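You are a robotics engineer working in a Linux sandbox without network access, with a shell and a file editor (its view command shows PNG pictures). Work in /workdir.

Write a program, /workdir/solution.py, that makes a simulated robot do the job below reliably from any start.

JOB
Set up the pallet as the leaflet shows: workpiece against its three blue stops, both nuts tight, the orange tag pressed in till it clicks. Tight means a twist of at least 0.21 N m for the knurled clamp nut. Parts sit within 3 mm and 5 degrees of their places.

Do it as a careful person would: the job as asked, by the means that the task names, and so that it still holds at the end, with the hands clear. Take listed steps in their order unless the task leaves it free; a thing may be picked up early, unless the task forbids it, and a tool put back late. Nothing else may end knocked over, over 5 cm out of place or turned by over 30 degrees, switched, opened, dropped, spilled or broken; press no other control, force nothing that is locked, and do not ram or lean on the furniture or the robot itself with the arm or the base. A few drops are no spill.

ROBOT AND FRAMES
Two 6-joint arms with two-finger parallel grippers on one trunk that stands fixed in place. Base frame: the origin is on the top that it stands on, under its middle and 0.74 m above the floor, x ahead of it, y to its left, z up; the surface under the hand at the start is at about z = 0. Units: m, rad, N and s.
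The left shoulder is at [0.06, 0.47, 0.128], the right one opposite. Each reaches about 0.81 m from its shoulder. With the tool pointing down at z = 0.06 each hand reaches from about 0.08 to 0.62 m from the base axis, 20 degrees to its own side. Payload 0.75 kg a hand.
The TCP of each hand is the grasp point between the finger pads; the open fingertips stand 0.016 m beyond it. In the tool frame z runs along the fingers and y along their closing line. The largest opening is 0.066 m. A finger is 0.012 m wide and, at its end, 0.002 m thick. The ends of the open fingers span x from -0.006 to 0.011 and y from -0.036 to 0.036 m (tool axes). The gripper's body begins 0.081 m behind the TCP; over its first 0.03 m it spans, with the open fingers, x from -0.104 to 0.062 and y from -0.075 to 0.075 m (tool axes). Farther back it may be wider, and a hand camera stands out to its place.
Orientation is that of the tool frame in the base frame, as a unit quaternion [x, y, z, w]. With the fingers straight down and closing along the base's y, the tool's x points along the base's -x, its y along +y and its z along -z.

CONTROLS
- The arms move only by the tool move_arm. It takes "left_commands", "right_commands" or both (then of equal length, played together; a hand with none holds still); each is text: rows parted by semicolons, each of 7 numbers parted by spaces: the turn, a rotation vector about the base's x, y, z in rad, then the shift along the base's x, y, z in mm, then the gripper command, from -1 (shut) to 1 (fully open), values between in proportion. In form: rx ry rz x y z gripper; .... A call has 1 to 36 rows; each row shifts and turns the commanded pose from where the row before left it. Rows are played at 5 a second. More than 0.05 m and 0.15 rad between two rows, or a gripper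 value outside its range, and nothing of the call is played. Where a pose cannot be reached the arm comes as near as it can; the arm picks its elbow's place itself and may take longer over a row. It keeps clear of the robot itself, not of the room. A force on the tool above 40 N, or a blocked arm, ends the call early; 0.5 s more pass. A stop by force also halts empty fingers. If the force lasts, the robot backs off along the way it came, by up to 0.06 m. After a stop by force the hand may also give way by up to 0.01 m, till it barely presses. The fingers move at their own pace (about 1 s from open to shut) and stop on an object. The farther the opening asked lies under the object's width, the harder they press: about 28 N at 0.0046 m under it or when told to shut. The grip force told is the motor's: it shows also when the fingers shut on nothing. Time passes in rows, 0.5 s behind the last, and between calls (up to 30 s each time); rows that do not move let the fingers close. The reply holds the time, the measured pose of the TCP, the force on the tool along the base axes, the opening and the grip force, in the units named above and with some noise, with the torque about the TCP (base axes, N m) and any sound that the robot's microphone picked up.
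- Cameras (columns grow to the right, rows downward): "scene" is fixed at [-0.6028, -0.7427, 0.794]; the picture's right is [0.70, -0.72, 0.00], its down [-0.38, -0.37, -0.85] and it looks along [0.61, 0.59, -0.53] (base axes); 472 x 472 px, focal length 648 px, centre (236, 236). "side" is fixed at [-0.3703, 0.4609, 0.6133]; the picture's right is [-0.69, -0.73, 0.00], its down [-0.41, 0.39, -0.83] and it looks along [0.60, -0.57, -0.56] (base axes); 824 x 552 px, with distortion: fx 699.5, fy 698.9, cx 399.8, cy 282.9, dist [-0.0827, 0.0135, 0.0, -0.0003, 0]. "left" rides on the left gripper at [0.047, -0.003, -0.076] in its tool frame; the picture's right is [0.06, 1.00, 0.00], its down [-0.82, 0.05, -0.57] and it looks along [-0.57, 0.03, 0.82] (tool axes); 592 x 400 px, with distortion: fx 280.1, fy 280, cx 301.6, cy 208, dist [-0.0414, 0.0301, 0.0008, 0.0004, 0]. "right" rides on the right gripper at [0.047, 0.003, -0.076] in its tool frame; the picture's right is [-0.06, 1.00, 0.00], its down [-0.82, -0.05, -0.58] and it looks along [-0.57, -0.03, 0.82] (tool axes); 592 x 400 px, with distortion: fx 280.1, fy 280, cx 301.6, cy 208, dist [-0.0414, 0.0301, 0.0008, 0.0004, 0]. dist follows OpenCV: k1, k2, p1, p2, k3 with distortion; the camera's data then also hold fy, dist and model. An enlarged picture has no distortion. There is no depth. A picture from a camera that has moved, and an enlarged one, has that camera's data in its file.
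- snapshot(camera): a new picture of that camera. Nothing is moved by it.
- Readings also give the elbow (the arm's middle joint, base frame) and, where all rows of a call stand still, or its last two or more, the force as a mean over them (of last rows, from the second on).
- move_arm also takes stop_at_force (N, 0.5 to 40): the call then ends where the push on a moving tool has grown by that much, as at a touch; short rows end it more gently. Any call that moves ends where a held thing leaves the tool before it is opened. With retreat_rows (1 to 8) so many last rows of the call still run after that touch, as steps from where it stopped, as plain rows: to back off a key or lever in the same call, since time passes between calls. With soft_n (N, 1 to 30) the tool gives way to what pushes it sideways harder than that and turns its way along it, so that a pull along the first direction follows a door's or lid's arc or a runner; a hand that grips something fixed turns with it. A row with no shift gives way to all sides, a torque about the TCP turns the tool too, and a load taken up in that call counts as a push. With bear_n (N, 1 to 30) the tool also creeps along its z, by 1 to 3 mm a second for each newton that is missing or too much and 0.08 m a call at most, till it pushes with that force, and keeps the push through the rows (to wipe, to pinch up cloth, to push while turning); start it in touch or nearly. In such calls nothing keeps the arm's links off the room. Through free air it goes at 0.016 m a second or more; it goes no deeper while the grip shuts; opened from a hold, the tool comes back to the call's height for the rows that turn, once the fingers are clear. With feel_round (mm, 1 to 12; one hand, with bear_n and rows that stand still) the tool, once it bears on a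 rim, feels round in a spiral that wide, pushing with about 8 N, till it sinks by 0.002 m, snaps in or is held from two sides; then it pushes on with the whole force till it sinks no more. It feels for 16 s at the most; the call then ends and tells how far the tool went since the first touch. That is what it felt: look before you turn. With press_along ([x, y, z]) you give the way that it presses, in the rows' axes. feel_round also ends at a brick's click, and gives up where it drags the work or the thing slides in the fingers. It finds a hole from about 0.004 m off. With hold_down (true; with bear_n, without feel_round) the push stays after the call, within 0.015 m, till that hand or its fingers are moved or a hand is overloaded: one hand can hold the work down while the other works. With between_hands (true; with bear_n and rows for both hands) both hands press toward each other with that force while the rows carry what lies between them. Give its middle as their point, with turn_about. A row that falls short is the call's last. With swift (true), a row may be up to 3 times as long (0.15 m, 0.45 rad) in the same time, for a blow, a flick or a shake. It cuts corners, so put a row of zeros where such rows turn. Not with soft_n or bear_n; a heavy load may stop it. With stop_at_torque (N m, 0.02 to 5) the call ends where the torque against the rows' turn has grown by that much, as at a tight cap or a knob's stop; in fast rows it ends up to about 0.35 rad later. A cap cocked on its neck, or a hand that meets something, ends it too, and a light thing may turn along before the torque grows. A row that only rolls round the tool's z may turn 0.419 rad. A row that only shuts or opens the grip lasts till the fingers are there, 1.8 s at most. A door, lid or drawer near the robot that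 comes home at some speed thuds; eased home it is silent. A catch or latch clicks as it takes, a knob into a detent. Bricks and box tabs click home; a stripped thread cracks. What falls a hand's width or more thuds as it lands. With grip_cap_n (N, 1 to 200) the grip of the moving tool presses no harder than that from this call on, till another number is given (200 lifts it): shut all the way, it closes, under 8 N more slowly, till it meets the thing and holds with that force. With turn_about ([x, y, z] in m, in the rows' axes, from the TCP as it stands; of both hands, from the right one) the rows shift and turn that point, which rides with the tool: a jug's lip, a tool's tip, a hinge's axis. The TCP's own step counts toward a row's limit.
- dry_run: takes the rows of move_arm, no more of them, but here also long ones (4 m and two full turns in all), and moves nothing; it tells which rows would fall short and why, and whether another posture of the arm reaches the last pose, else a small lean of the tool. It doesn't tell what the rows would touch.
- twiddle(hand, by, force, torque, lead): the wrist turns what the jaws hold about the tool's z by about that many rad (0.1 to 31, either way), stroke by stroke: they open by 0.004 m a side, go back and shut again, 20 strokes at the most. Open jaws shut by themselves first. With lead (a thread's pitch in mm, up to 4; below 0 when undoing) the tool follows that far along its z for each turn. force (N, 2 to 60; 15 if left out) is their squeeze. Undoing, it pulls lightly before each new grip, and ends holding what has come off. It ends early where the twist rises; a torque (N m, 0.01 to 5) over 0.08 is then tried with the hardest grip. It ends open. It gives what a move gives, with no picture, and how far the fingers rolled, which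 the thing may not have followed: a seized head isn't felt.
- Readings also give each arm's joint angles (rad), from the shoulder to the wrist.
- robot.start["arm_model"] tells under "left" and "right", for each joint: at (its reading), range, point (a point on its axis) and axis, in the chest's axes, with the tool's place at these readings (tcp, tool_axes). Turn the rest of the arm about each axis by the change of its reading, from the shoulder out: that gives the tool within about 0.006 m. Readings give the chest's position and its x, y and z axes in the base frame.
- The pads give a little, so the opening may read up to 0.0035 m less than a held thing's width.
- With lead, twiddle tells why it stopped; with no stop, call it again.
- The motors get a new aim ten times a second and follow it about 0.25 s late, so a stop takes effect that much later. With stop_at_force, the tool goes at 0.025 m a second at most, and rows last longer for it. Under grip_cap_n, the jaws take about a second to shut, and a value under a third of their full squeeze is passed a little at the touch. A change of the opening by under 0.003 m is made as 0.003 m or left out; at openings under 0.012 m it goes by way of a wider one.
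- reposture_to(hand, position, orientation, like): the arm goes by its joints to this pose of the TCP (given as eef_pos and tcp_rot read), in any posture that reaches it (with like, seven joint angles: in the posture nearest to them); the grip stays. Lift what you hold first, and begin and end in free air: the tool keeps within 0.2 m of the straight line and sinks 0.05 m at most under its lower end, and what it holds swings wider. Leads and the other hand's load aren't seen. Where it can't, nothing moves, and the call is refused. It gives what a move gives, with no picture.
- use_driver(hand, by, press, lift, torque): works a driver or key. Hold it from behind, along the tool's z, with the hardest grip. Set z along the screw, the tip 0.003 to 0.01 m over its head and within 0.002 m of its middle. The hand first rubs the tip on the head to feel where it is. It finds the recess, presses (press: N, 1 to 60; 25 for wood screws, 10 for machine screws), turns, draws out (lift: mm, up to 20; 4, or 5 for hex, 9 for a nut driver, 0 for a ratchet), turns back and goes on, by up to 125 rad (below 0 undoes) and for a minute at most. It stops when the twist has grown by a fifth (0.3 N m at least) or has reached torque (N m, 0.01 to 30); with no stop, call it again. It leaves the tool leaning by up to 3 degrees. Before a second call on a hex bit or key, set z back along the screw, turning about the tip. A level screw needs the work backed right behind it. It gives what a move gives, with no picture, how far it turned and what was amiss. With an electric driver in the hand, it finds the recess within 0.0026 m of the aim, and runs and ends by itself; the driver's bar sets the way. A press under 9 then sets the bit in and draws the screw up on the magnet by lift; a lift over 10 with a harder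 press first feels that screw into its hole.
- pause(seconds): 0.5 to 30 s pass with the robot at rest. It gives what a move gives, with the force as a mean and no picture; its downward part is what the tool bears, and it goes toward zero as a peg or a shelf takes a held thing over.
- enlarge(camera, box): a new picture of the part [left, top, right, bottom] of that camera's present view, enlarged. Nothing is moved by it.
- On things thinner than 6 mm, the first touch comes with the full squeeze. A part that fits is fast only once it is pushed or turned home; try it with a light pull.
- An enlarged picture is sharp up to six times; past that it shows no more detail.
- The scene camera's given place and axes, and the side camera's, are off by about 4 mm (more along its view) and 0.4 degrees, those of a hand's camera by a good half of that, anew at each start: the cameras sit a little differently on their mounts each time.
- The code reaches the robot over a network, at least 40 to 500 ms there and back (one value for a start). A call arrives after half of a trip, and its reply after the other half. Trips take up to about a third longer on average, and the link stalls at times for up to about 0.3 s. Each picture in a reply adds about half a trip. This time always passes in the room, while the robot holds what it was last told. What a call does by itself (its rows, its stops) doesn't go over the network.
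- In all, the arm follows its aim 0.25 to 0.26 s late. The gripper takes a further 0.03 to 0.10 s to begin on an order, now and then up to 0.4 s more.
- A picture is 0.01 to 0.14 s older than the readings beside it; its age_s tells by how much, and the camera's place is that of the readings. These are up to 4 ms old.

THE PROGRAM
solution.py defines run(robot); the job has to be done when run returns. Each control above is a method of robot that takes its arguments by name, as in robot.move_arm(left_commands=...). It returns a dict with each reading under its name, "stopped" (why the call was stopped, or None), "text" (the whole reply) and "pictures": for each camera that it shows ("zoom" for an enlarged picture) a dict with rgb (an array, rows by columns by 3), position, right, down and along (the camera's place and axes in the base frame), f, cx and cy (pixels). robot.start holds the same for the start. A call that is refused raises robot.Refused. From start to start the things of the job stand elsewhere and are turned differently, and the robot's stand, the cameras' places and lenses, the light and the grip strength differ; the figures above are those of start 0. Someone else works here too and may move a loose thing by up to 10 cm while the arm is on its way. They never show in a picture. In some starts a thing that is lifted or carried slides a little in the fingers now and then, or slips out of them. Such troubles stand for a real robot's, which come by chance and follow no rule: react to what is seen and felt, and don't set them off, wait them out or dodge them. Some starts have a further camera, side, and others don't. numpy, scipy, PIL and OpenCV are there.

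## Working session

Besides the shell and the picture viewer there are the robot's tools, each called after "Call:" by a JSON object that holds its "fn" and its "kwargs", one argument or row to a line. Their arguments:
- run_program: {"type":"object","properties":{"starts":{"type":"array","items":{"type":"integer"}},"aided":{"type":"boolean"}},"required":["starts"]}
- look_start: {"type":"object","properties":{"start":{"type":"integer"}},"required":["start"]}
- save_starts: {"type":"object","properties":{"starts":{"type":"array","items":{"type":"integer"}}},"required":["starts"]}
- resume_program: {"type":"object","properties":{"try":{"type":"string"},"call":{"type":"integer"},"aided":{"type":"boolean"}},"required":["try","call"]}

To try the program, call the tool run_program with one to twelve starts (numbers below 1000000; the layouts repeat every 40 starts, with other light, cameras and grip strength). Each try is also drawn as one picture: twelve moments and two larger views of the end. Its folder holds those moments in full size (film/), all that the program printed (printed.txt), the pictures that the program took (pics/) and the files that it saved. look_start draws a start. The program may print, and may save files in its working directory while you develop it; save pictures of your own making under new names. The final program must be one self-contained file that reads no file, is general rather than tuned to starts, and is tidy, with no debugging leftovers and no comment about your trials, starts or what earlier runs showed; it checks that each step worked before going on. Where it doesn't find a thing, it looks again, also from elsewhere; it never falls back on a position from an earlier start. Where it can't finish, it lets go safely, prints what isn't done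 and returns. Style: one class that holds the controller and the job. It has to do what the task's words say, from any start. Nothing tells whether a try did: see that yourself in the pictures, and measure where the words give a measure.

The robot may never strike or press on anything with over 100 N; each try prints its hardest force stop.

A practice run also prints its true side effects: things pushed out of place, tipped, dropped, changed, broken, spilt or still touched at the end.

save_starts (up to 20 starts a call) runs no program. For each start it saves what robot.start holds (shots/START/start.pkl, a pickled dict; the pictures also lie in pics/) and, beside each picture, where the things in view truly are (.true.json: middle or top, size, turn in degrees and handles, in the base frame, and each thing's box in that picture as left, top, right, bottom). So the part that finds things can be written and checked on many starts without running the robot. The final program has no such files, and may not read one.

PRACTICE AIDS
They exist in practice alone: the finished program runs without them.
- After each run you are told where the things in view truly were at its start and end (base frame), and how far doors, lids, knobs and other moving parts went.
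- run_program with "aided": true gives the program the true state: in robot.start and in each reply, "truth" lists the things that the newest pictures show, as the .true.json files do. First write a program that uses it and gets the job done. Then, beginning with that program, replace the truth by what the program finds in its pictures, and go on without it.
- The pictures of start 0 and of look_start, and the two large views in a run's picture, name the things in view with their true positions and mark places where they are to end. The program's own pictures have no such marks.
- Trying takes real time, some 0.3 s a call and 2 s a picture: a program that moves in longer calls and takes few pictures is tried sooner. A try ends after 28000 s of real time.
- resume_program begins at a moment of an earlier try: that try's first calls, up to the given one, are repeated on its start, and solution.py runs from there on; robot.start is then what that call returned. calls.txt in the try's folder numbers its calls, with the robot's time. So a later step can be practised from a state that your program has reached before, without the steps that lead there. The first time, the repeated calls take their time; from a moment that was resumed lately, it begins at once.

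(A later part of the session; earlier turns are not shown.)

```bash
        self.bring(arm, shift([3, -3, 0]) @ place, 18)
        goal = shift(3 * inward) @ self.hover(arm, shift([3, -3, 0]) @ place, 0)
        self.glide(arm, raised(shift(2.5 * inward) @ goal, 1.5), pace=0.1, trust=0)
        self.glide(arm, raised(shift(2.5 * inward) @ goal, -2), pace=0.1, trust=0)

    def misfit(self, arm, part, step, above=0.0):
        """How a part that was let go sits against its place, in the pallet's axes."""
        pallet = self.pallet_as_seen(arm)
        part.pose = raised(pallet @ step.place, above)
        loose = [1e-3, 1e-3, 0.05, 2, 2, 0.3] if part.model.flat else [0.01, 0.01, 1e-3, 0.3, 0.3, 3]
        if not self.refit(arm, part, stiffness(loose, part.pose)):
            self.lose(part)
            raise Mishap(f"the {step.name} is not in its place")
        found = inverse(pallet) @ part.pose
        part.pose = self.pallet.pose @ found
        LOG('misfit', step.name, step_between(step.place, found) * [57, 57, 57, 1, 1, 1])
        return step_between(step.place, found)

    def fit_part(self, step):
        arm = next((arm for arm in self.arms if arm.held), None) or self.fetch(step)
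        for _ in range(3):
            cost, place = self.placement(arm, step)
            if cost < 7:
                break
            way = self.takeover(arm, arm.held.model, inverse(arm.hold), arm.width,
                                self.placing_costs(self.other(arm), arm.held, step))
            if cost <= way.cost + HANDOVER_COST:
                break
            arm = self.hand_over(arm, way)
            cost = np.inf
        if np.isinf(cost):
            self.put_down(arm)
            raise Mishap(f"no way to fit the {step.name} as it was held")
        part = arm.held
        LOG('placing', arm.name, round(cost, 1), (self.pallet.pose @ place @ inverse(arm.hold))[:3, :3:2].T)
        if step.name == "workpiece":
            self.lay_in(arm, place)
        else:
            self.insert(arm, step, place)
        self.let_go(arm)
        proud = step.drop if step.name in ("nut", "tag") else 0
        error = self.misfit(arm, part, step, proud)
        if step.name == "workpiece":
            fits = max(error[3] + 7 * abs(error[2]), 30 * abs(error[2]) - error[4]) < 0.7
        else:
            fits = error[5] < proud + 2 and norm(error[:3]) < 3 * DEG
        if not fits or norm(error[3:5]) > 2.5:
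            raise Mishap(f"the {step.name} does not sit right")
        step.part = part

    def tighten(self, step):
        """Runs the nut down its stud, and makes sure of the twist."""
        part = step.part
        arm, tool = self.stance(tool_pose(carry(part.pose, 22 * Z), np.arange(0, 360, 15) * DEG), 46, part)
        arm.grip = 46
        self.travel(arm, raised(tool, 25))
        for _ in range(7):
            height = self.misfit(arm, part, step, (part.pose - self.pallet.pose @ step.place)[2, 3])[5]
            self.glide(arm, swung(arm.tool, -Z))
            self.settle(arm, shift(carry(self.pallet_as_seen(arm) @ step.place, (height + 22) * Z)))
            if height < 1.5 and self.twist(arm) > NUT_TORQUE:
                self.glide(arm, backed(arm.tool, 35), trust=0.5)
                return
            self.read(self.robot.twiddle(hand=arm.name, by=15, lead=THREAD_PITCH, torque=NUT_TORQUE))
            LOG('twiddle', self.reply['stopped'], arm.tool[:3, 3], arm.gap)
            arm.command = aim_for(arm.plain, arm.joints)
            part.pose = raised(part.pose, -min(3, max(height, 0)))
            self.glide(arm, backed(arm.tool, 15))
        raise Mishap("the nut won't come tight")

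    def twist(self, arm):
        """Turns what is between the fingers on by a little, and tells the torque that it takes."""
        opening = arm.grip
        self.set_grip(arm, 0)
        self.glide(arm, arm.tool @ about(Z, 0.2), pace=0.4, trust=0)
        torque = self.reply[arm.name + "_ft_torque"][2]
        LOG('twist', torque, arm.gap)
        self.set_grip(arm, opening)
        return torque

    def press_home(self, step):
        """Pushes on the tag with shut fingers, harder and harder, till it clicks."""
        part = step.part
        yaw, lean = grid(np.arange(0, 360, 15), (-20, -10, 0, 10, 20)).T * DEG
        tips = shift([-3.5, 0, -FINGERTIP[2]])
        arm, tool = self.stance(tool_pose(carry(part.pose, 14 * Z), yaw, lean) @ tips, 0, part)
        arm.grip = FULL_GAP / 2
        self.travel(arm, raised(tool, 30))
        height = self.misfit(arm, part, step, (part.pose - self.pallet.pose @ step.place)[2, 3])[5]
        touch = pose(tool[:3, :3], carry(self.pallet_as_seen(arm) @ step.place, (height + 14) * Z)) @ tips
        self.set_grip(arm, 0)
        self.glide(arm, raised(touch, 8))
        self.settle(arm, raised(touch, 3), 1.0)
        for force in (8, 14, 20, 26, 32):
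            joints = joints_for(arm.links, touch)
            self.send(arm, list(straight(arm.command, aim_for(arm.plain, joints + lead_for(arm.links, joints, -force * Z), arm.way), 5)))
            LOG('press', force, (arm.tool - touch)[:3, 3], self.reply[arm.name + "_ft_force"], extra(self.reply))
            clicked = "click" in self.reply["text"]
            if clicked:
                break
        self.glide(arm, raised(touch, 30), trust=0.5)
        self.set_grip(arm, FULL_GAP / 2)
        if self.misfit(arm, part, step)[5] > 1 and not clicked:
            raise Mishap("the tag won't click home")

    # ------------------------------------------------------------ the job

    def recover(self):
        """Gets the hands back into free air, and sees what they still hold."""
        self.read(self.robot.pause(seconds=1))
        if all(arm.held for arm in self.arms):
            self.let_go(self.arms[0])
        for arm in sorted(self.arms, key=lambda arm: bool(arm.held)):
            if not arm.held and arm.grip < arm.gap - 3:
                self.set_grip(arm, min(arm.gap + 8, FULL_GAP))
            goal = raised(arm.tool, 45) if arm.held else backed(arm.tool, 45)
            hand, things = hand_shape(round(arm.gap)), self.surroundings(arm, arm.held)
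            near = min(clearance(hand, arm.tool, things, 30.0)[0], lowest(hand, arm.tool) - 30) < 30
            if near and self.ease(arm, goal) > -0.1 and clearance(hand, goal, things)[0] > 0:
                self.glide(arm, goal)
            if arm.held:
                self.check_hold(arm)
            else:
                self.park(arm)

    def carry_out(self, step):
        if not self.parts:
            self.survey()
        if step.part is None:
            self.fit_part(step)
        if step.name == "nut":
            self.tighten(step)
        if step.name == "tag":
            self.press_home(step)
        step.done = True

    def work(self):
        """Does the steps in their order, each till it has worked or its tries are used up."""
        while step := next((step for step in self.steps if not step.done), None):
            try:
                self.carry_out(step)
                MARK(self, 'done ' + step.name)
            except Mishap as mishap:
                print(f"{step.name}: {mishap}")
                MARK(self, 'mishap ' + str(mishap))
                step.tries += 1
                try:
                    self.recover()
                except Mishap as further:
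                    print(f"{step.name}: {further}")
                if step.tries == TRIES_PER_STEP:
                    break
        for arm in self.arms:
            if arm.held:
                with suppress(Mishap):
                    self.put_down(arm)
            with suppress(Mishap):
                self.park(arm)
        undone = [step.name for step in self.steps if not step.done]
        print("Not done: " + ", ".join(undone) if undone else "The pallet is set up.")
E
python3 - <<'E'
p='/workdir/src/m1_geom.py'; s=open(p).read()
s=s.replace("from functools import","from contextlib import suppress\nfrom functools import")
a=s.index('def calibrate'); b=s.index('    records = ')
s=s[:a]+'''def calibrate(arms):
    """Gives each arm the linkage that its sightings of the pallet show, and tells the move that
    takes the pallet from where it was assumed to where it truly is."""
    spread = np.r_[FAULT_SPREAD, FAULT_SPREAD, 0, 0, 0.1, 30, 30, 0]
'''+s[b:]
s=s.replace('''            if record:
                joints, cameras, weights = record
                errors = step_between(forward(arm.links, joints) @ arm.links.mount @ arm.lens,
                                      nudged(np.eye(4), values[36:]) @ cameras)
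                result.append(np.einsum("kij,kj->ki", weights, errors).ravel())
''','''            joints, cameras, weights = record
            errors = step_between(forward(arm.links, joints) @ arm.links.mount @ arm.lens,
                                  nudged(np.eye(4), values[36:]) @ cameras)
            result.append(np.einsum("kij,kj->ki", weights, errors).ravel())
''')
open(p,'w').write(s)

p='/workdir/src/m4_sight.py'; s=open(p).read()
s=s.replace('''def seek(model''','''def agreement(thing, views, labels):
    """From -1 to 1, how well the thing's colours agree with the pictures."""
    (score,), (seen,) = match(thing.model, thing.pose[None], views, labels)
    return score / (seen + 40)


def seek(model''')
open(p,'w').write(s)

p='/workdir/src/m5_room.py'; s=open(p).read()
s=s.replace('''def lowest(model''','''def room_between(tools, width, grasp, grasp_width):
    """How near two hands come when one goes to each of the tool poses to take a part over from
    the other, which then lets go and backs off."""
    room = np.full(len(tools), 10.0)
    for opened, back, grasp_opened, grasp_back in ((7, 0, 0, 0), (0, 0, 7, 0), (7, 12, 0, 0),
                                                   (0, 0, 7, 12), (7, 30, 0, 0), (0, 0, 7, 30)):
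        giver = Record(model=hand_shape(round(grasp_width + grasp_opened)),
                       pose=backed(grasp, grasp_back))
        room[room > 0] = np.minimum(room[room > 0], clearance(
            hand_shape(round(width + opened)), backed(tools[room > 0], back), [giver], 10.0))
    return room


def lowest(model''')
open(p,'w').write(s)

p='/workdir/src/m6_find.py'; s=open(p).read()
s=s.replace("DEBUG, MISS = [], []\n","DEBUG = []\n")
s=s.replace('''def find_tray(''','''def find_leaflet(views):
    leaflet = find_board(leaflet_shape(), views, shift(grid([320, 360], [-40, 0, 40], [0])), 20)
    return leaflet if agreement(leaflet, views, [view.labels for view in views]) > 0 else None


def find_tray(''')
s=s.replace('''        (part.score,), (seen,) = match(model, part.pose[None], views, labels)
        part.agreement = part.score / (seen + 40)
''','''        part.score = match(model, part.pose[None], views, labels)[0][0]
        part.agreement = agreement(part, views, labels)
''')
s+='''

def rested(part, boards):
    """The part's pose, set to the height at which it rests: on the bench, on a board, with its
    shank in a hole of it or on one of its pegs."""
    if part.model.name == "washer" and part.pose[2, 2] < 0:
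        part.pose = part.pose @ part.model.reverse
    levels, low = [0.0], lowest(part.model, part.pose)
    for board in boards:
        under = carry(inverse(board.pose), heart(part)) * [1, 1, 0] - 5 * Z
        if distance_to(board.model.pieces[:1], under) < 0:
            levels += [board.model.height + offset for offset in (0, -12, 8)]
    miss = min((level - low for level in levels), key=abs)
    return raised(part.pose, miss * (abs(miss) < 3.5))
'''
open(p,'w').write(s)
E
cat > dev/spy.py <<'E'


import pickle, time, os, traceback
np.set_printoptions(precision=2,suppress=True,linewidth=250)
class Spy:
    """Development only: logs every call and reply."""
    def __init__(s, robot, base=0):
        s.robot, s.log, s.start, s.Refused, s.base, s.clock = robot, [], robot.start, robot.Refused, base, 0; SPY[:]=[s]
    def __getattr__(s, name):
        def call(**kw):
            r = getattr(s.robot, name)(**kw); s.clock=r.get('clock',s.clock)
            s.log.append((name, kw, {a:b for a,b in r.items() if a!='pictures'}))
            if name not in('snapshot','enlarge') and extra(r): LOG('!!',extra(r))
            return r
        return call
SPY=[]; LOOKS=[]; TRACE=[]
def LOG(*a):
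    TRACE.append('%d t%.0f '%(SPY[0].base+len(SPY[0].log),SPY[0].clock)+' '.join(str(x).replace('\n','') for x in a))
    open('trace.txt','a').write(TRACE[-1]+'\n')
def slim(v):
    d={k:(x.name if k=='arm' else x) for k,x in vars(v).items() if k not in('rgb','labels')}
    d['jpg']=cv2.imencode('.jpg',np.clip(v.rgb*.8,0,255).round().astype('u1')[...,::-1],[1,97,cv2.IMWRITE_JPEG_SAMPLING_FACTOR,cv2.IMWRITE_JPEG_SAMPLING_FACTOR_444])[1]; d['png']=cv2.imencode('.png',np.uint8(v.labels==HIDDEN))[1]
    return Record(**d)
class Pk(pickle.Pickler):
    def persistent_id(s,o): return o.name if isinstance(o,Record) and hasattr(o,'pieces') and o.name!='leaflet' and o.name!='robot' else None
class Un(pickle.Unpickler):
    def persistent_load(s,n): return s.M[n]
def MARK(job,tag=''):
    n=job.robot.base+len(job.robot.log); LOG('CP',tag)
    with open('cp%d.pkl'%n,'wb') as f: Pk(f).dump({k:v for k,v in vars(job).items() if k not in('robot','views','reply','body')})
def load_job(run,n,M=None):
    job=PalletJob.__new__(PalletJob); u=Un(open('/workdir/runs/%s/cp%d.pkl'%(run,n),'rb')); u.M=M or {**part_shapes(),'pallet':pallet_shape(),**{m.name:m for m in tray_shapes()}}
    vars(job).update(u.load()); job.body=robot_body()
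    for a,b in zip(job.steps,STEPS): vars(a).update(vars(b))
    return job
def restore(robot,run,n):
    job=load_job(run,n); job.robot=Spy(robot,n); return job
_look=PalletJob.look
def look(self,arm,points=None):
    v=_look(self,arm,points); LOOKS.append((self.robot.base+len(self.robot.log),slim(v),[(t.model.name,t.pose.copy()) for t in self.surroundings(arm)],arm.tool.copy(),arm.gap)); return v
PalletJob.look=look
_survey=PalletJob.survey
def survey(self): _survey(self); LOG('leaflet',self.leaflet.pose[:2,3],np.arctan2(self.leaflet.pose[1,0],self.leaflet.pose[0,0])/DEG,[len(a.sightings) for a in self.arms],len(self.parts)); MARK(self,'survey')
PalletJob.survey=survey
def dump(job): pickle.dump(dict(looks=LOOKS,calls=job.robot.log,base=job.robot.base),open('log.pkl','wb'))
def extra(r):
    return ' | '.join(l for l in r['text'].split('\n') if l and not l.startswith(('left_','right_','chest','clock','left joints','right joints')))
def guarded(job,f):
    try: f()
    except Exception: LOG(traceback.format_exc()[-900:].replace('\n','|')); print(traceback.format_exc()[-700:])
    finally: dump(job)
E
cat > dev/t_survey.py <<'E'
def run(robot):
    job=PalletJob(Spy(robot)); guarded(job,job.survey); print(len(job.parts))
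E
cat > dev/t_full.py <<'E'
def run(robot):
    job=PalletJob(Spy(robot)); guarded(job,job.work)
E
cat > dev/lib2.py <<'E'
exec(open('/workdir/dev/lib.py').read()); exec(open('/workdir/dev/spy.py').read())
PalletJob.look=_look
def LOG(*a): print(*[str(x).replace('\n','') for x in a])
def load_log(run):
    L=pickle.load(open('/workdir/runs/%s/log.pkl'%run,'rb'))
    for l in L['looks']:
        v=l[1]; v.rgb=cv2.imdecode(v.jpg,1)[...,::-1].astype('f4')/.8; v.labels=colour_labels(v.rgb); v.labels[cv2.imdecode(v.png,0)>0]=HIDDEN
    return L
def cps(run): return sorted(int(f.split('cp')[-1][:-4]) for f in glob.glob('/workdir/runs/%s/cp*.pkl'%run))
def job_of(run,n=None): return load_job(run,n or cps(run)[0],models())
E
dev/mk.sh dev/spy.py dev/t_survey.py; sed -i 's/-SAG; /; /' dev/fake.py; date
```

```text
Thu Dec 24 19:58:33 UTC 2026
```

```bash
cd /workdir && ls && wc -l src/* dev/*
```

```text
dev
pics
runs
shots
solution.py
src
start0
   197 src/m1_geom.py
   175 src/m2_shapes.py
   117 src/m3_things.py
   263 src/m4_sight.py
   109 src/m5_room.py
   144 src/m6_find.py
   342 src/m8_job.py
   425 src/m9_steps.py
    59 dev/a1.py
    40 dev/a10.py
    22 dev/a11.py
     7 dev/a2.py
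    10 dev/a3.py
    18 dev/a4.py
    17 dev/a5.py
    13 dev/a6.py
    12 dev/a7.py
    18 dev/a8.py
    33 dev/a9.py
    21 dev/b1.py
    22 dev/b2.py
    40 dev/b3.py
    31 dev/base0.py
   100 dev/cal.pkl
    11 dev/cal2.py
    24 dev/d1.py
    16 dev/d2.py
    25 dev/dims.py
    26 dev/fake.py
    25 dev/kin.py
    99 dev/lib.py
    10 dev/lib2.py
     3 dev/mk.sh
   118 dev/old_m1.py
    15 dev/plot.py
    21 dev/prof.py
    51 dev/spy.py
    12 dev/t1.py
    18 dev/t2.py
    21 dev/t2_nut.py
    17 dev/t3.py
    78 dev/t_data.py
    28 dev/t_fric.py
     2 dev/t_full.py
    26 dev/t_ik.py
    11 dev/t_sur2.py
     2 dev/t_survey.py
    10 dev/truth.py
  2904 total
```

```bash
cd /workdir && cat src/m1_geom.py src/m2_shapes.py src/m3_things.py
```

```text
"""Set up a grid pallet as its leaflet shows, with two arms and their hand cameras.

Lengths are in millimetres and angles in radians. Poses are 4 x 4 matrices; most helpers also
take stacks of them.
"""
from contextlib import suppress
from functools import lru_cache
from types import SimpleNamespace as Record

import cv2
import numpy as np
from scipy.optimize import least_squares
from scipy.spatial import ConvexHull
from scipy.spatial.transform import Rotation

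DEG = np.pi / 180
X, Y, Z = np.eye(3)
norm = np.linalg.norm


class Mishap(Exception):
    """Something did not go as it was meant to; the step may be tried again."""


# ---------------------------------------------------------------- poses

def pose(rotation, position):
    shape = np.broadcast_shapes(np.shape(rotation)[:-2], np.shape(position)[:-1])
    result = np.tile(np.eye(4), shape + (1, 1))
    result[..., :3, :3], result[..., :3, 3] = rotation, position
    return result


def shift(vector):
    return pose(np.eye(3), vector)


def turn(vector):
    rotation = Rotation.from_rotvec(np.reshape(vector, (-1, 3))).as_matrix()
    return pose(rotation.reshape(np.shape(vector) + (3,)), np.zeros(3))


def about(axis, angle):
    return turn(np.multiply.outer(angle, axis))


def along(axis, length):
    return shift(np.multiply.outer(length, axis))


def inverse(frame):
    back = np.swapaxes(frame[..., :3, :3], -1, -2)
    return pose(back, -(back @ frame[..., :3, 3:])[..., 0])


def carry(frame, points):
    """One point or rows of points, taken from the frame's axes into the outer ones."""
    if np.ndim(points) == 1:
        return frame[..., :3, :3] @ points + frame[..., :3, 3]
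    return points @ np.swapaxes(frame[..., :3, :3], -1, -2) + frame[..., None, :3, 3]


def nudged(frame, step):
    """The frame, turned about its origin by step[:3] and shifted by step[3:], in outer axes."""
    return pose(turn(step[..., :3])[..., :3, :3] @ frame[..., :3, :3],
                frame[..., :3, 3] + step[..., 3:])


def step_between(start, end):
    """The step for which nudged(start, step) is end."""
    rotation = end[..., :3, :3] @ np.swapaxes(start[..., :3, :3], -1, -2)
    vector = Rotation.from_matrix(rotation.reshape(-1, 3, 3)).as_rotvec()
    return np.concatenate([vector.reshape(rotation.shape[:-1]),
                           end[..., :3, 3] - start[..., :3, 3]], axis=-1)


def raised(frame, height):
    return along(Z, height) @ frame


def backed(tool, length):
    return tool @ along(Z, -np.asarray(length))


def unit(vector):
    return vector / (norm(vector, axis=-1, keepdims=True) + 1e-12)


def angle_between(a, b):
    return np.arctan2(norm(np.cross(a, b), axis=-1), np.sum(a * b, axis=-1))


def swung(frame, direction):
    """The frame, turned about its origin the shortest way till its z runs in the direction."""
    axis = frame[:3, 2]
    return nudged(frame, np.r_[unit(np.cross(axis, direction)) * angle_between(axis, direction),
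                               0, 0, 0])


def levelled(frame, height):
    return raised(swung(frame, Z), height - frame[2, 3])


def straight(start, end, count):
    """Poses evenly spread from one to the other, both included."""
    return nudged(start, np.outer(np.linspace(0, 1, count), step_between(start, end)))


def tool_pose(position, yaw, lean=0.0):
    """Fingers down and the camera looking toward yaw; a lean above 0 lifts the camera."""
    return shift(position) @ about(Z, yaw) @ about(Y, np.pi + np.asarray(lean))


def grid(*ranges):
    """All combinations of the given values, one to a row."""
    return np.stack(np.meshgrid(*ranges, indexing="ij"), axis=-1).reshape(-1, len(ranges))


# ---------------------------------------------------------------- the arms

ELBOW_OFFSET, UPPER_ARM, FOREARM, WRIST_TO_TCP = 59.55, 300.0, 300.0, 199.8
JOINT_STIFFNESS = np.array([43, 265, 227, 10, 37, 10]) * 1000.0
FAULT_SPREAD = np.repeat([0.015, 0.05, 0.003, 3.5, 0.002, 1.7], 3)


def linkage(mirror, faults=np.zeros(18)):
    """An arm whose six joints, base and camera mount are off by the faults."""
    return Record(mirror=mirror, offsets=faults[..., :6],
                  base=nudged(shift([60, -470 * mirror, 128]), faults[..., 6:12]),
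                  mount=nudged(np.eye(4), faults[..., 12:18]))


def link_poses(links, joints):
    """Poses of the upper arm, the forearm, the wrist and the tool."""
    waist, shoulder, elbow, roll, pitch, spin = np.moveaxis(joints + links.offsets, -1, 0)
    upper = links.base @ about(Z, links.mirror * waist) @ about(Y, shoulder)
    fore = upper @ shift([ELBOW_OFFSET, 0, UPPER_ARM]) @ about(Y, elbow)
    wrist = fore @ along(Z, FOREARM) @ about(Z, links.mirror * roll) @ about(Y, pitch)
    return upper, fore, wrist, wrist @ about(Z, links.mirror * spin) @ along(Z, WRIST_TO_TCP)


def forward(links, joints):
    return link_poses(links, joints)[3]


def joints_for(links, tool):
    """Joint angles for a tool pose, elbow up and wrist bent down; a far pose stretches the arm."""
    tool = inverse(links.base) @ tool
    wrist = tool[..., :3, 3] - tool[..., :3, 2] * WRIST_TO_TCP
    upper, bend = np.hypot(ELBOW_OFFSET, UPPER_ARM), np.arctan2(ELBOW_OFFSET, UPPER_ARM)
    reach = np.clip(norm(wrist, axis=-1), 50, upper + FOREARM - 0.1)
    waist = np.arctan2(wrist[..., 1], wrist[..., 0])
    shoulder = (np.arctan2(norm(wrist[..., :2], axis=-1), wrist[..., 2]) - bend
                - np.arccos((upper ** 2 + reach ** 2 - FOREARM ** 2) / (2 * upper * reach)))
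    elbow = np.pi + bend - np.arccos((upper ** 2 + FOREARM ** 2 - reach ** 2)
                                     / (2 * upper * FOREARM))
    rest = about(Y, -shoulder - elbow) @ about(Z, -waist) @ tool
    return np.stack([links.mirror * waist, shoulder, elbow,
                     links.mirror * np.arctan2(rest[..., 1, 2], rest[..., 0, 2]),
                     np.arccos(np.clip(rest[..., 2, 2], -1, 1)),
                     links.mirror * np.arctan2(rest[..., 2, 1], -rest[..., 2, 0])],
                    axis=-1) - links.offsets


def aim_for(links, joints, way=0):
    """The pose to command so that the soft joints, turning that way, come to rest as wanted."""
    upper, fore, hand = np.sin(np.cumsum(joints[[1, 2, 4]] + [0.2, -0.2, 0]))
    sag = np.array([0, 12 * upper + 11 * fore + hand, 9 * fore + 3 * hand, 0, 3 * hand, 0])
    friction = np.array([5, 4, 3.5, 1.4, 1.8, 5]) + 0.35 * abs(sag)
    return forward(links, joints + (way * friction - sag) / 1000)


def lead_for(links, joints, force):
    """How far the joints' aims must run ahead for the tool to push with just this force."""
    tools = forward(links, joints + 1e-3 * np.eye(7, 6))
    return (tools[:6, :3, 3] - tools[6, :3, 3]) / 1e-3 @ force / JOINT_STIFFNESS


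def calibrate(arms):
    """Gives each arm the linkage that its sightings of the pallet show, and tells the move that
    takes the pallet from where it was assumed to where it truly is."""
    spread = np.r_[FAULT_SPREAD, FAULT_SPREAD, 0, 0, 0.1, 30, 30, 0]
    records = [list(map(np.array, zip(*arm.sightings))) for arm in arms]

    def misses(scaled):
        values, result = scaled * spread, [scaled]
        for arm, faults, record in zip(arms, values[:36].reshape(2, 18), records):
            arm.links = linkage(arm.links.mirror, faults)
            joints, cameras, weights = record
            errors = step_between(forward(arm.links, joints) @ arm.links.mount @ arm.lens,
                                  nudged(np.eye(4), values[36:]) @ cameras)
            result.append(np.einsum("kij,kj->ki", weights, errors).ravel())
        return np.concatenate(result)

    best = least_squares(misses, np.zeros(42), loss="soft_l1", f_scale=2.5, ftol=1e-4).x
    misses(best)
    return nudged(np.eye(4), best[36:] * spread[36:])


# ---------------------------------------------------------------- shapes made of convex pieces

TABLE, CREAM, METAL, DIM, BLACK, BLUE, RED, GREEN, ORANGE, BROWN, OTHER, HIDDEN = range(12)
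SIGHT_LINES = unit(grid(*[np.linspace(-1, 1, 5)] * 3))
SIGHT_LINES = np.unique(SIGHT_LINES[norm(SIGHT_LINES, axis=1) > 0.5].round(4), axis=0)


def circle(radius, centre=(0, 0), sides=32):
    angles = np.arange(sides) * 2 * np.pi / sides
    return np.c_[np.cos(angles), np.sin(angles)] * radius + centre


def rounded(length, width, radius, centre=(0, 0), sides=20):
    angles = (np.arange(sides) + 0.5) * 2 * np.pi / sides
    ring = np.c_[np.cos(angles), np.sin(angles)]
    return ring * radius + np.sign(ring) * [length / 2 - radius, width / 2 - radius] + centre


def at_height(outline, height):
    return np.c_[outline, np.full(len(outline), height)]


def patch(spans, height=20):
    """Points spread over a rectangle."""
    return at_height(grid(*[np.linspace(*span, 8) for span in spans]), height)


def piece(colour, corners, rough=None):
    """A convex piece. Sight lines and clearances go by its rough corners."""
    rough = np.asarray(corners if rough is None else rough, float)
    centre = (rough.min(axis=0) + rough.max(axis=0)) / 2
    return Record(colour=colour, corners=np.asarray(corners, float), rough=rough, centre=centre,
                  radius=norm(rough - centre, axis=1).max(),
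                  planes=np.unique(ConvexHull(rough).equations.round(3) + 0.0, axis=0))


def turned(colour, profile, centre=(0, 0)):
    """A piece from the lathe; the profile lists (radius, height)."""
    fine, rough = (np.vstack([at_height(circle(r, centre, sides), z) for r, z in set(profile)])
                   for sides in (32, 12))
    return piece(colour, fine, rough)


def disc(colour, radius, bottom, top, lower=0.0, upper=0.0):
    """A cylinder whose lower and upper rims are chamfered by so much."""
    return turned(colour, [(radius - lower, bottom), (radius, bottom + lower),
                           (radius, top - upper), (radius - upper, top)])


def slab(colour, outline, bottom, top, lower=0.0, upper=0.0):
    """A prism whose lower and upper rims are chamfered by about so much."""
    inward = (outline.mean(axis=0) - outline) / (np.ptp(outline, axis=0) / 2)
    layers = {(lower, bottom), (0.0, bottom + lower), (0.0, top - upper), (upper, top)}
    return piece(colour, np.vstack([at_height(outline + inward * by, z) for by, z in layers]),
                 np.vstack([at_height(outline, bottom), at_height(outline, top)]))


def box(colour, *spans):
    return piece(colour, grid(*spans))


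def mark(colour, outline, height, facing=1, trust=1.0):
    """A patch or the mouth of a hole on a level face; the outline runs counterclockwise."""
    corners = at_height(outline, height)
    return Record(colour=colour, corners=corners, rough=corners, facing=facing, trust=trust)


def along_lines(starts, ends, spacing):
    """Evenly spread points on lines, and for each the number of its line."""
    counts = np.ceil(norm(ends - starts, axis=1) / spacing).astype(int)
    line = np.repeat(np.arange(len(starts)), counts)
    share = (np.arange(len(line)) - np.repeat(np.cumsum(counts) - counts, counts) + 0.5)
    return starts[line] + (ends - starts)[line] * (share / counts[line])[:, None], line


def hull_edges(corners):
    """Both ends of each edge and the normals of the two faces that meet there."""
    hull = ConvexHull(corners)
    face, slot = np.nonzero(hull.neighbors > np.arange(len(hull.neighbors))[:, None])
    first, second = hull.equations[face, :3], hull.equations[hull.neighbors[face, slot], :3]
    real = np.sum(first * second, axis=1) < 0.9999
    starts, ends = (corners[hull.simplices[face, (slot + k) % 3]] for k in (1, 2))
    return starts[real], ends[real], first[real], second[real]


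def edge_table(pieces, marks, spacing):
    """Points that may lie on an outline: they do where just one of their two faces is in view."""
    rows = []
    for item in pieces + marks:
        if any(item is face for face in marks):
            starts, ends = item.corners, np.roll(item.corners, -1, axis=0)
            first = np.tile(Z * item.facing, (len(starts), 1))
            second, outward, trust = first * 0, np.cross(ends - starts, Z), item.trust
        else:
            starts, ends, first, second = hull_edges(item.corners)
            outward, trust = first + second, {METAL: 0.4, CREAM: 0.5, OTHER: 0.1}.get(item.colour, 1)
        points, line = along_lines(starts, ends, spacing)
        length = norm(ends - starts, axis=1) / np.bincount(line)
        rows.append([points, unit(ends - starts)[line], unit(outward)[line], first[line],
                     second[line], np.full(len(line), item.colour), trust * length[line]])
    names = "points", "tangents", "outward", "first", "second", "colours", "weights"
    return Record(**dict(zip(names, map(np.concatenate, zip(*rows)))))


def surface_points(corners, count):
    """Points spread over a hull, with their normals and the area that each stands for."""
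    hull = ConvexHull(corners)
    a, b, c = np.moveaxis(corners[hull.simplices], 1, 0)
    areas = np.cumsum(norm(np.cross(b - a, c - a), axis=1) / 2)
    index = np.arange(count) + 0.5
    face = np.searchsorted(areas, index / count * areas[-1])
    u, v = np.sqrt(index * 0.7549 % 1)[:, None], (index * 0.5698 % 1)[:, None]
    points = (1 - u) * a[face] + u * ((1 - v) * b[face] + v * c[face])
    return points, hull.equations[face, :3], np.full(count, areas[-1] / count)


def spot_table(pieces, marks):
    """Coloured spots on a shape, and the area that each shows along each of the sight lines."""
    rows = []
    for item in pieces:
        if item.colour != OTHER:
            count = int(np.clip(ConvexHull(item.corners).area ** 0.6 * 1.2, 20, 500))
            points, normals, areas = surface_points(item.corners, count)
            for face in marks:
                ring = face.corners[:, :2].astype(np.float32)
                covered = [cv2.pointPolygonTest(ring, (x, y), False) > 0 for x, y, _ in points]
                areas[covered & (abs(points[:, 2] - face.corners[0, 2]) < 0.5)] = 0
            rows.append([points, normals, areas, np.full(count, item.colour)])
    for face in marks:
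        if face.colour != OTHER:
            middle = face.corners.mean(axis=0)
            points = middle + 0.6 * (face.corners[::len(face.corners) // 4][:4] - middle)
            area = cv2.contourArea(face.corners[:, :2].astype(np.float32))
            rows.append([points, np.tile(Z * face.facing, (4, 1)), np.full(4, area),
                         np.full(4, face.colour)])
    points, normals, areas, colours = map(np.concatenate, zip(*rows))
    shown = np.array([areas * np.maximum(normals @ line, 0)
                      * ~shadowed(pieces, line * 1000, points) for line in SIGHT_LINES])
    used = shown.max(axis=0) > 0
    return Record(points=points[used], colours=colours[used], shown=shown[:, used])


def shadowed(pieces, eye, points):
    """Which points have one of the pieces between them and the eye."""
    rays = points - eye
    lengths = norm(rays, axis=1)
    rays = rays / lengths[:, None]
    result = np.zeros(len(points), bool)
    for item in pieces:
        toward = item.centre - eye
        passing = toward @ toward - (rays @ toward) ** 2 < item.radius ** 2
        near = np.nonzero(passing & ~result)[0]
        if len(near):
            slope = rays[near] @ item.planes[:, :3].T + 1e-9
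            cross = (-0.2 - item.planes[:, 3] - item.planes[:, :3] @ eye) / slope
            enter = np.where(slope < 0, cross, 0).max(axis=1)
            leave = np.where(slope > 0, cross, np.inf).min(axis=1)
            result[near] = enter < np.minimum(leave, lengths[near] - 1)
    return result


def shape(name, pieces, marks=(), spacing=1.0, **traits):
    """A rigid shape with what is needed to see it and to keep clear of it."""
    marks = list(marks)
    rims = [along_lines(*hull_edges(item.rough)[:2], 7.0)[0] for item in pieces]
    points = np.vstack([item.rough for item in pieces] + rims)
    points = points[np.unique((points / 2.5).round(), axis=0, return_index=True)[1]]
    centre = (points.min(axis=0) + points.max(axis=0)) / 2
    model = Record(name=name, pieces=pieces, marks=marks, points=points, centre=centre,
                   radius=norm(points - centre, axis=1).max(), **traits)
    if spacing:
        model.edges, model.spots = edge_table(pieces, marks, spacing), spot_table(pieces, marks)
    return model


# ---------------------------------------------------------------- the things of the job

PALLET_TOP, PITCH, STUD_TOP = 24.0, 30.0, 70.0
FINGERTIP = np.array([2.0, 0.0, 16.0])
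PALLET_ROWS = ("o.ooo.o", "..S.S..", "..o.o..", ".o.o.o.", "o.o.o.o")  # hole, plug or stud


def site(column, row):
    return np.array([(column - 4) * PITCH, (row - 3) * PITCH])


def pallet_shape():
    pieces, marks = [slab(METAL, rounded(220, 160, 8), -PALLET_TOP, 0)], []
    for row, signs in enumerate(PALLET_ROWS, 1):
        for column, sign in enumerate(signs, 1):
            centre = site(column, row)
            if sign == "S":
                pieces += [turned(BLACK, [(5, 0), (5, STUD_TOP - 1), (4, STUD_TOP)], centre),
                           turned(OTHER, [(8.5, 0), (8.5, 8)], centre)]
            elif sign == "o":
                marks.append(mark(DIM, circle(5.6, centre), 0, trust=0.2))
            else:
                marks.append(mark(BROWN, circle(5.35, centre), 0, trust=2.0))
    plugs = np.array([face.corners.mean(axis=0) for face in marks if face.colour == BROWN])
    return shape("pallet", pieces, marks, 2.0, colour=METAL, plugs=plugs, height=PALLET_TOP)


def tray_shapes():
    holes = np.delete(grid((-69, -23, 23, 69), (-46, 0, 46)), 9, axis=0)
    rack = shape("pin tray", [slab(CREAM, rounded(180, 134, 6), -21, 0)],
                 [mark(OTHER, circle(5.4, centre), 0) for centre in holes], 2.0,
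                 colour=CREAM, height=21.0, holes=holes)
    tray = shape("clamp tray", [slab(CREAM, rounded(230, 150, 6), -13, 0)], (), 2.0,
                 colour=CREAM, height=13.0)
    return rack, tray


def grasp_table(model, holds):
    """Tool poses in a part's frame. A hold gives a point, the part's width there and how far
    the fingertips reach past the point. Grasps of one kind differ only by a spin of the part."""
    spins = about(Z, np.arange(0, 360, 180 if model.flat else 15) * DEG)
    own, rows = Record(model=model, pose=np.eye(4)), []
    for point, width, depth in holds:
        leaning = about(Y, np.arange(0, 360, 10) * DEG) @ shift(depth * Z - FINGERTIP)
        for tool in leaning[clearance(hand_shape(width + 2), shift(point) @ leaning, [own]) > 0.3]:
            rows += [(shift(point) @ spin @ tool, width, 6 / depth, len(rows) + k * model.flat)
                     for k, spin in enumerate(spins)]
    return Record(**dict(zip(("poses", "widths", "costs", "kinds"), map(np.array, zip(*rows)))))


def part_shape(name, colour, pieces, holds, marks=(), flat=False):
    """A loose part. Its origin is the middle of its seat, and its z points up once it is fitted.
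    It is sought in each way that it may rest, about the heart of its main piece."""
    heart = pieces[0].centre
    angles = grid(np.arange(0, 360, 30), [0] if flat else [55, 90])
    angles = np.vstack([angles] + [[(0, 0), (0, 180)]] * (not flat)) * DEG
    rests = about(Z, angles[:, 0]) @ about(Y, angles[:, 1]) @ shift(-heart)
    reverse = shift(heart) @ about(Z if flat else Y, np.pi) @ shift(-heart)
    model = shape(name, pieces, marks, colour=colour, heart=heart, rests=rests, reverse=reverse,
                  flat=flat)
    model.grasps = grasp_table(model, holds)
    return model


def part_shapes():
    def shank(colour=METAL):
        return disc(colour, 5, -12, 0, 0.8)

    sphere = [(8 * np.cos(a), 24 + 8 * np.sin(a)) for a in np.linspace(-80, 80, 9) * DEG]
    nose = np.array([(-40, -11), (28, -11), (38, -6), (38, 6), (28, 11), (-40, 11)])
    block = rounded(100, 58, 3)
    by_shank = (-7.5 * Z, 10, 4)
    return {model.name: model for model in (
        part_shape("workpiece", METAL,
                   [slab(METAL, block, 23, 24, 0, 1), slab(OTHER, block, 0, 23, 1)],
                   [((x, 0, 14), 58, 8) for x in (0, -8, 8)],
                   [mark(OTHER, rounded(40, 29, 5, (-22, 7)), 24),
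                    mark(OTHER, circle(12, (26, 7)), 24)], flat=True),
        part_shape("strap", BROWN, [slab(BROWN, nose, 0, 12, 0.8, 0.8)],
                   [((x, 0, 7), 22, 4.5) for x in (0, -8, 8, -16, 16, -24, 22)],
                   [mark(OTHER, circle(6.3), 12), mark(OTHER, circle(5.3, (-30, 0)), 12)], flat=True),
        part_shape("stop pin", BLUE, [disc(BLUE, 8, 0, 32, 0.4, 2), shank()],
                   [(height * Z, 16, depth) for height, depth in ((22, 9), (24, 5), (8, 5))]
                   + [by_shank]),
        part_shape("rest pad", RED,
                   [disc(RED, 10, 0, 11, 0.4, 0.8), disc(METAL, 9, 11, 14, 0, 0.6), shank()],
                   [(7 * Z, 20, 4.5), by_shank]),
        part_shape("datum ball", GREEN, [disc(GREEN, 8, 0, 12, 0.4, 0.6), disc(OTHER, 3.5, 12, 17),
                                         turned(OTHER, sphere), shank()],
                   [(7.5 * Z, 16, 5), by_shank]),
        part_shape("tag", ORANGE, [disc(ORANGE, 10, 0, 14, 0.4, 1.5), shank(ORANGE)],
                   [(8 * Z, 20, 4.5), by_shank]),
        part_shape("heel post", BLACK,
                   [disc(BLACK, 9, 0, 38, 0.4, 0.6), disc(METAL, 4, 38, 47, 0, 1.5), shank()],
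                   [(height * Z, 18, depth) for height, depth in ((28, 9), (29, 5), (9, 5))]),
        part_shape("nut", BLACK, [disc(BLACK, 14.9, 6, 18, 0.8, 1), disc(BLACK, 10, 0, 6)],
                   [(12 * Z, 30, 6)], [mark(OTHER, circle(6), 18, trust=0.3)]),
        part_shape("washer", METAL, [disc(METAL, 13, 4.5, 5, 0, 0.5), disc(OTHER, 13, 0, 4.5, 0.5)],
                   [(3 * Z, 26, 1.5), (2.5 * Z, 26, 6)], [mark(OTHER, circle(5.8), 5, trust=0.3)]))}


# The leaflet's steps in their order. Each has a part and its place in the pallet's frame, how far
# above that place the part meets its hole or stud, and how far above it the part is let go.
STEPS = [Record(name=name, place=shift([*site(*hole), height]) @ about(Z, spin * DEG), rim=rim,
                drop=drop)
         for name, holes, height, spin, rim, drop in (
             ("rest pad", [(4, 4), (3, 3), (5, 3)], 0, 0, 12, 0),
             ("stop pin", [(3, 5), (5, 5), (2, 4)], 0, 0, 12, 0),
             ("datum ball", [(7, 5), (1, 1)], 0, 0, 12, 0),
             ("heel post", [(5, 1), (3, 1)], 0, 0, 12, 0),
             ("workpiece", [(4 - 2 / PITCH, 3 + 23 / PITCH)], 14, 0, 0, 0),
             ("strap", [(5, 2), (3, 2)], 38, 90, 32, 0),
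             ("washer", [(5, 2), (3, 2)], 50, 0, 20, 6),
             ("nut", [(5, 2), (3, 2)], 55, 0, 15, 9),
             ("tag", [(7, 1)], 0, 0, 12, 4)) for hole in holes]
```

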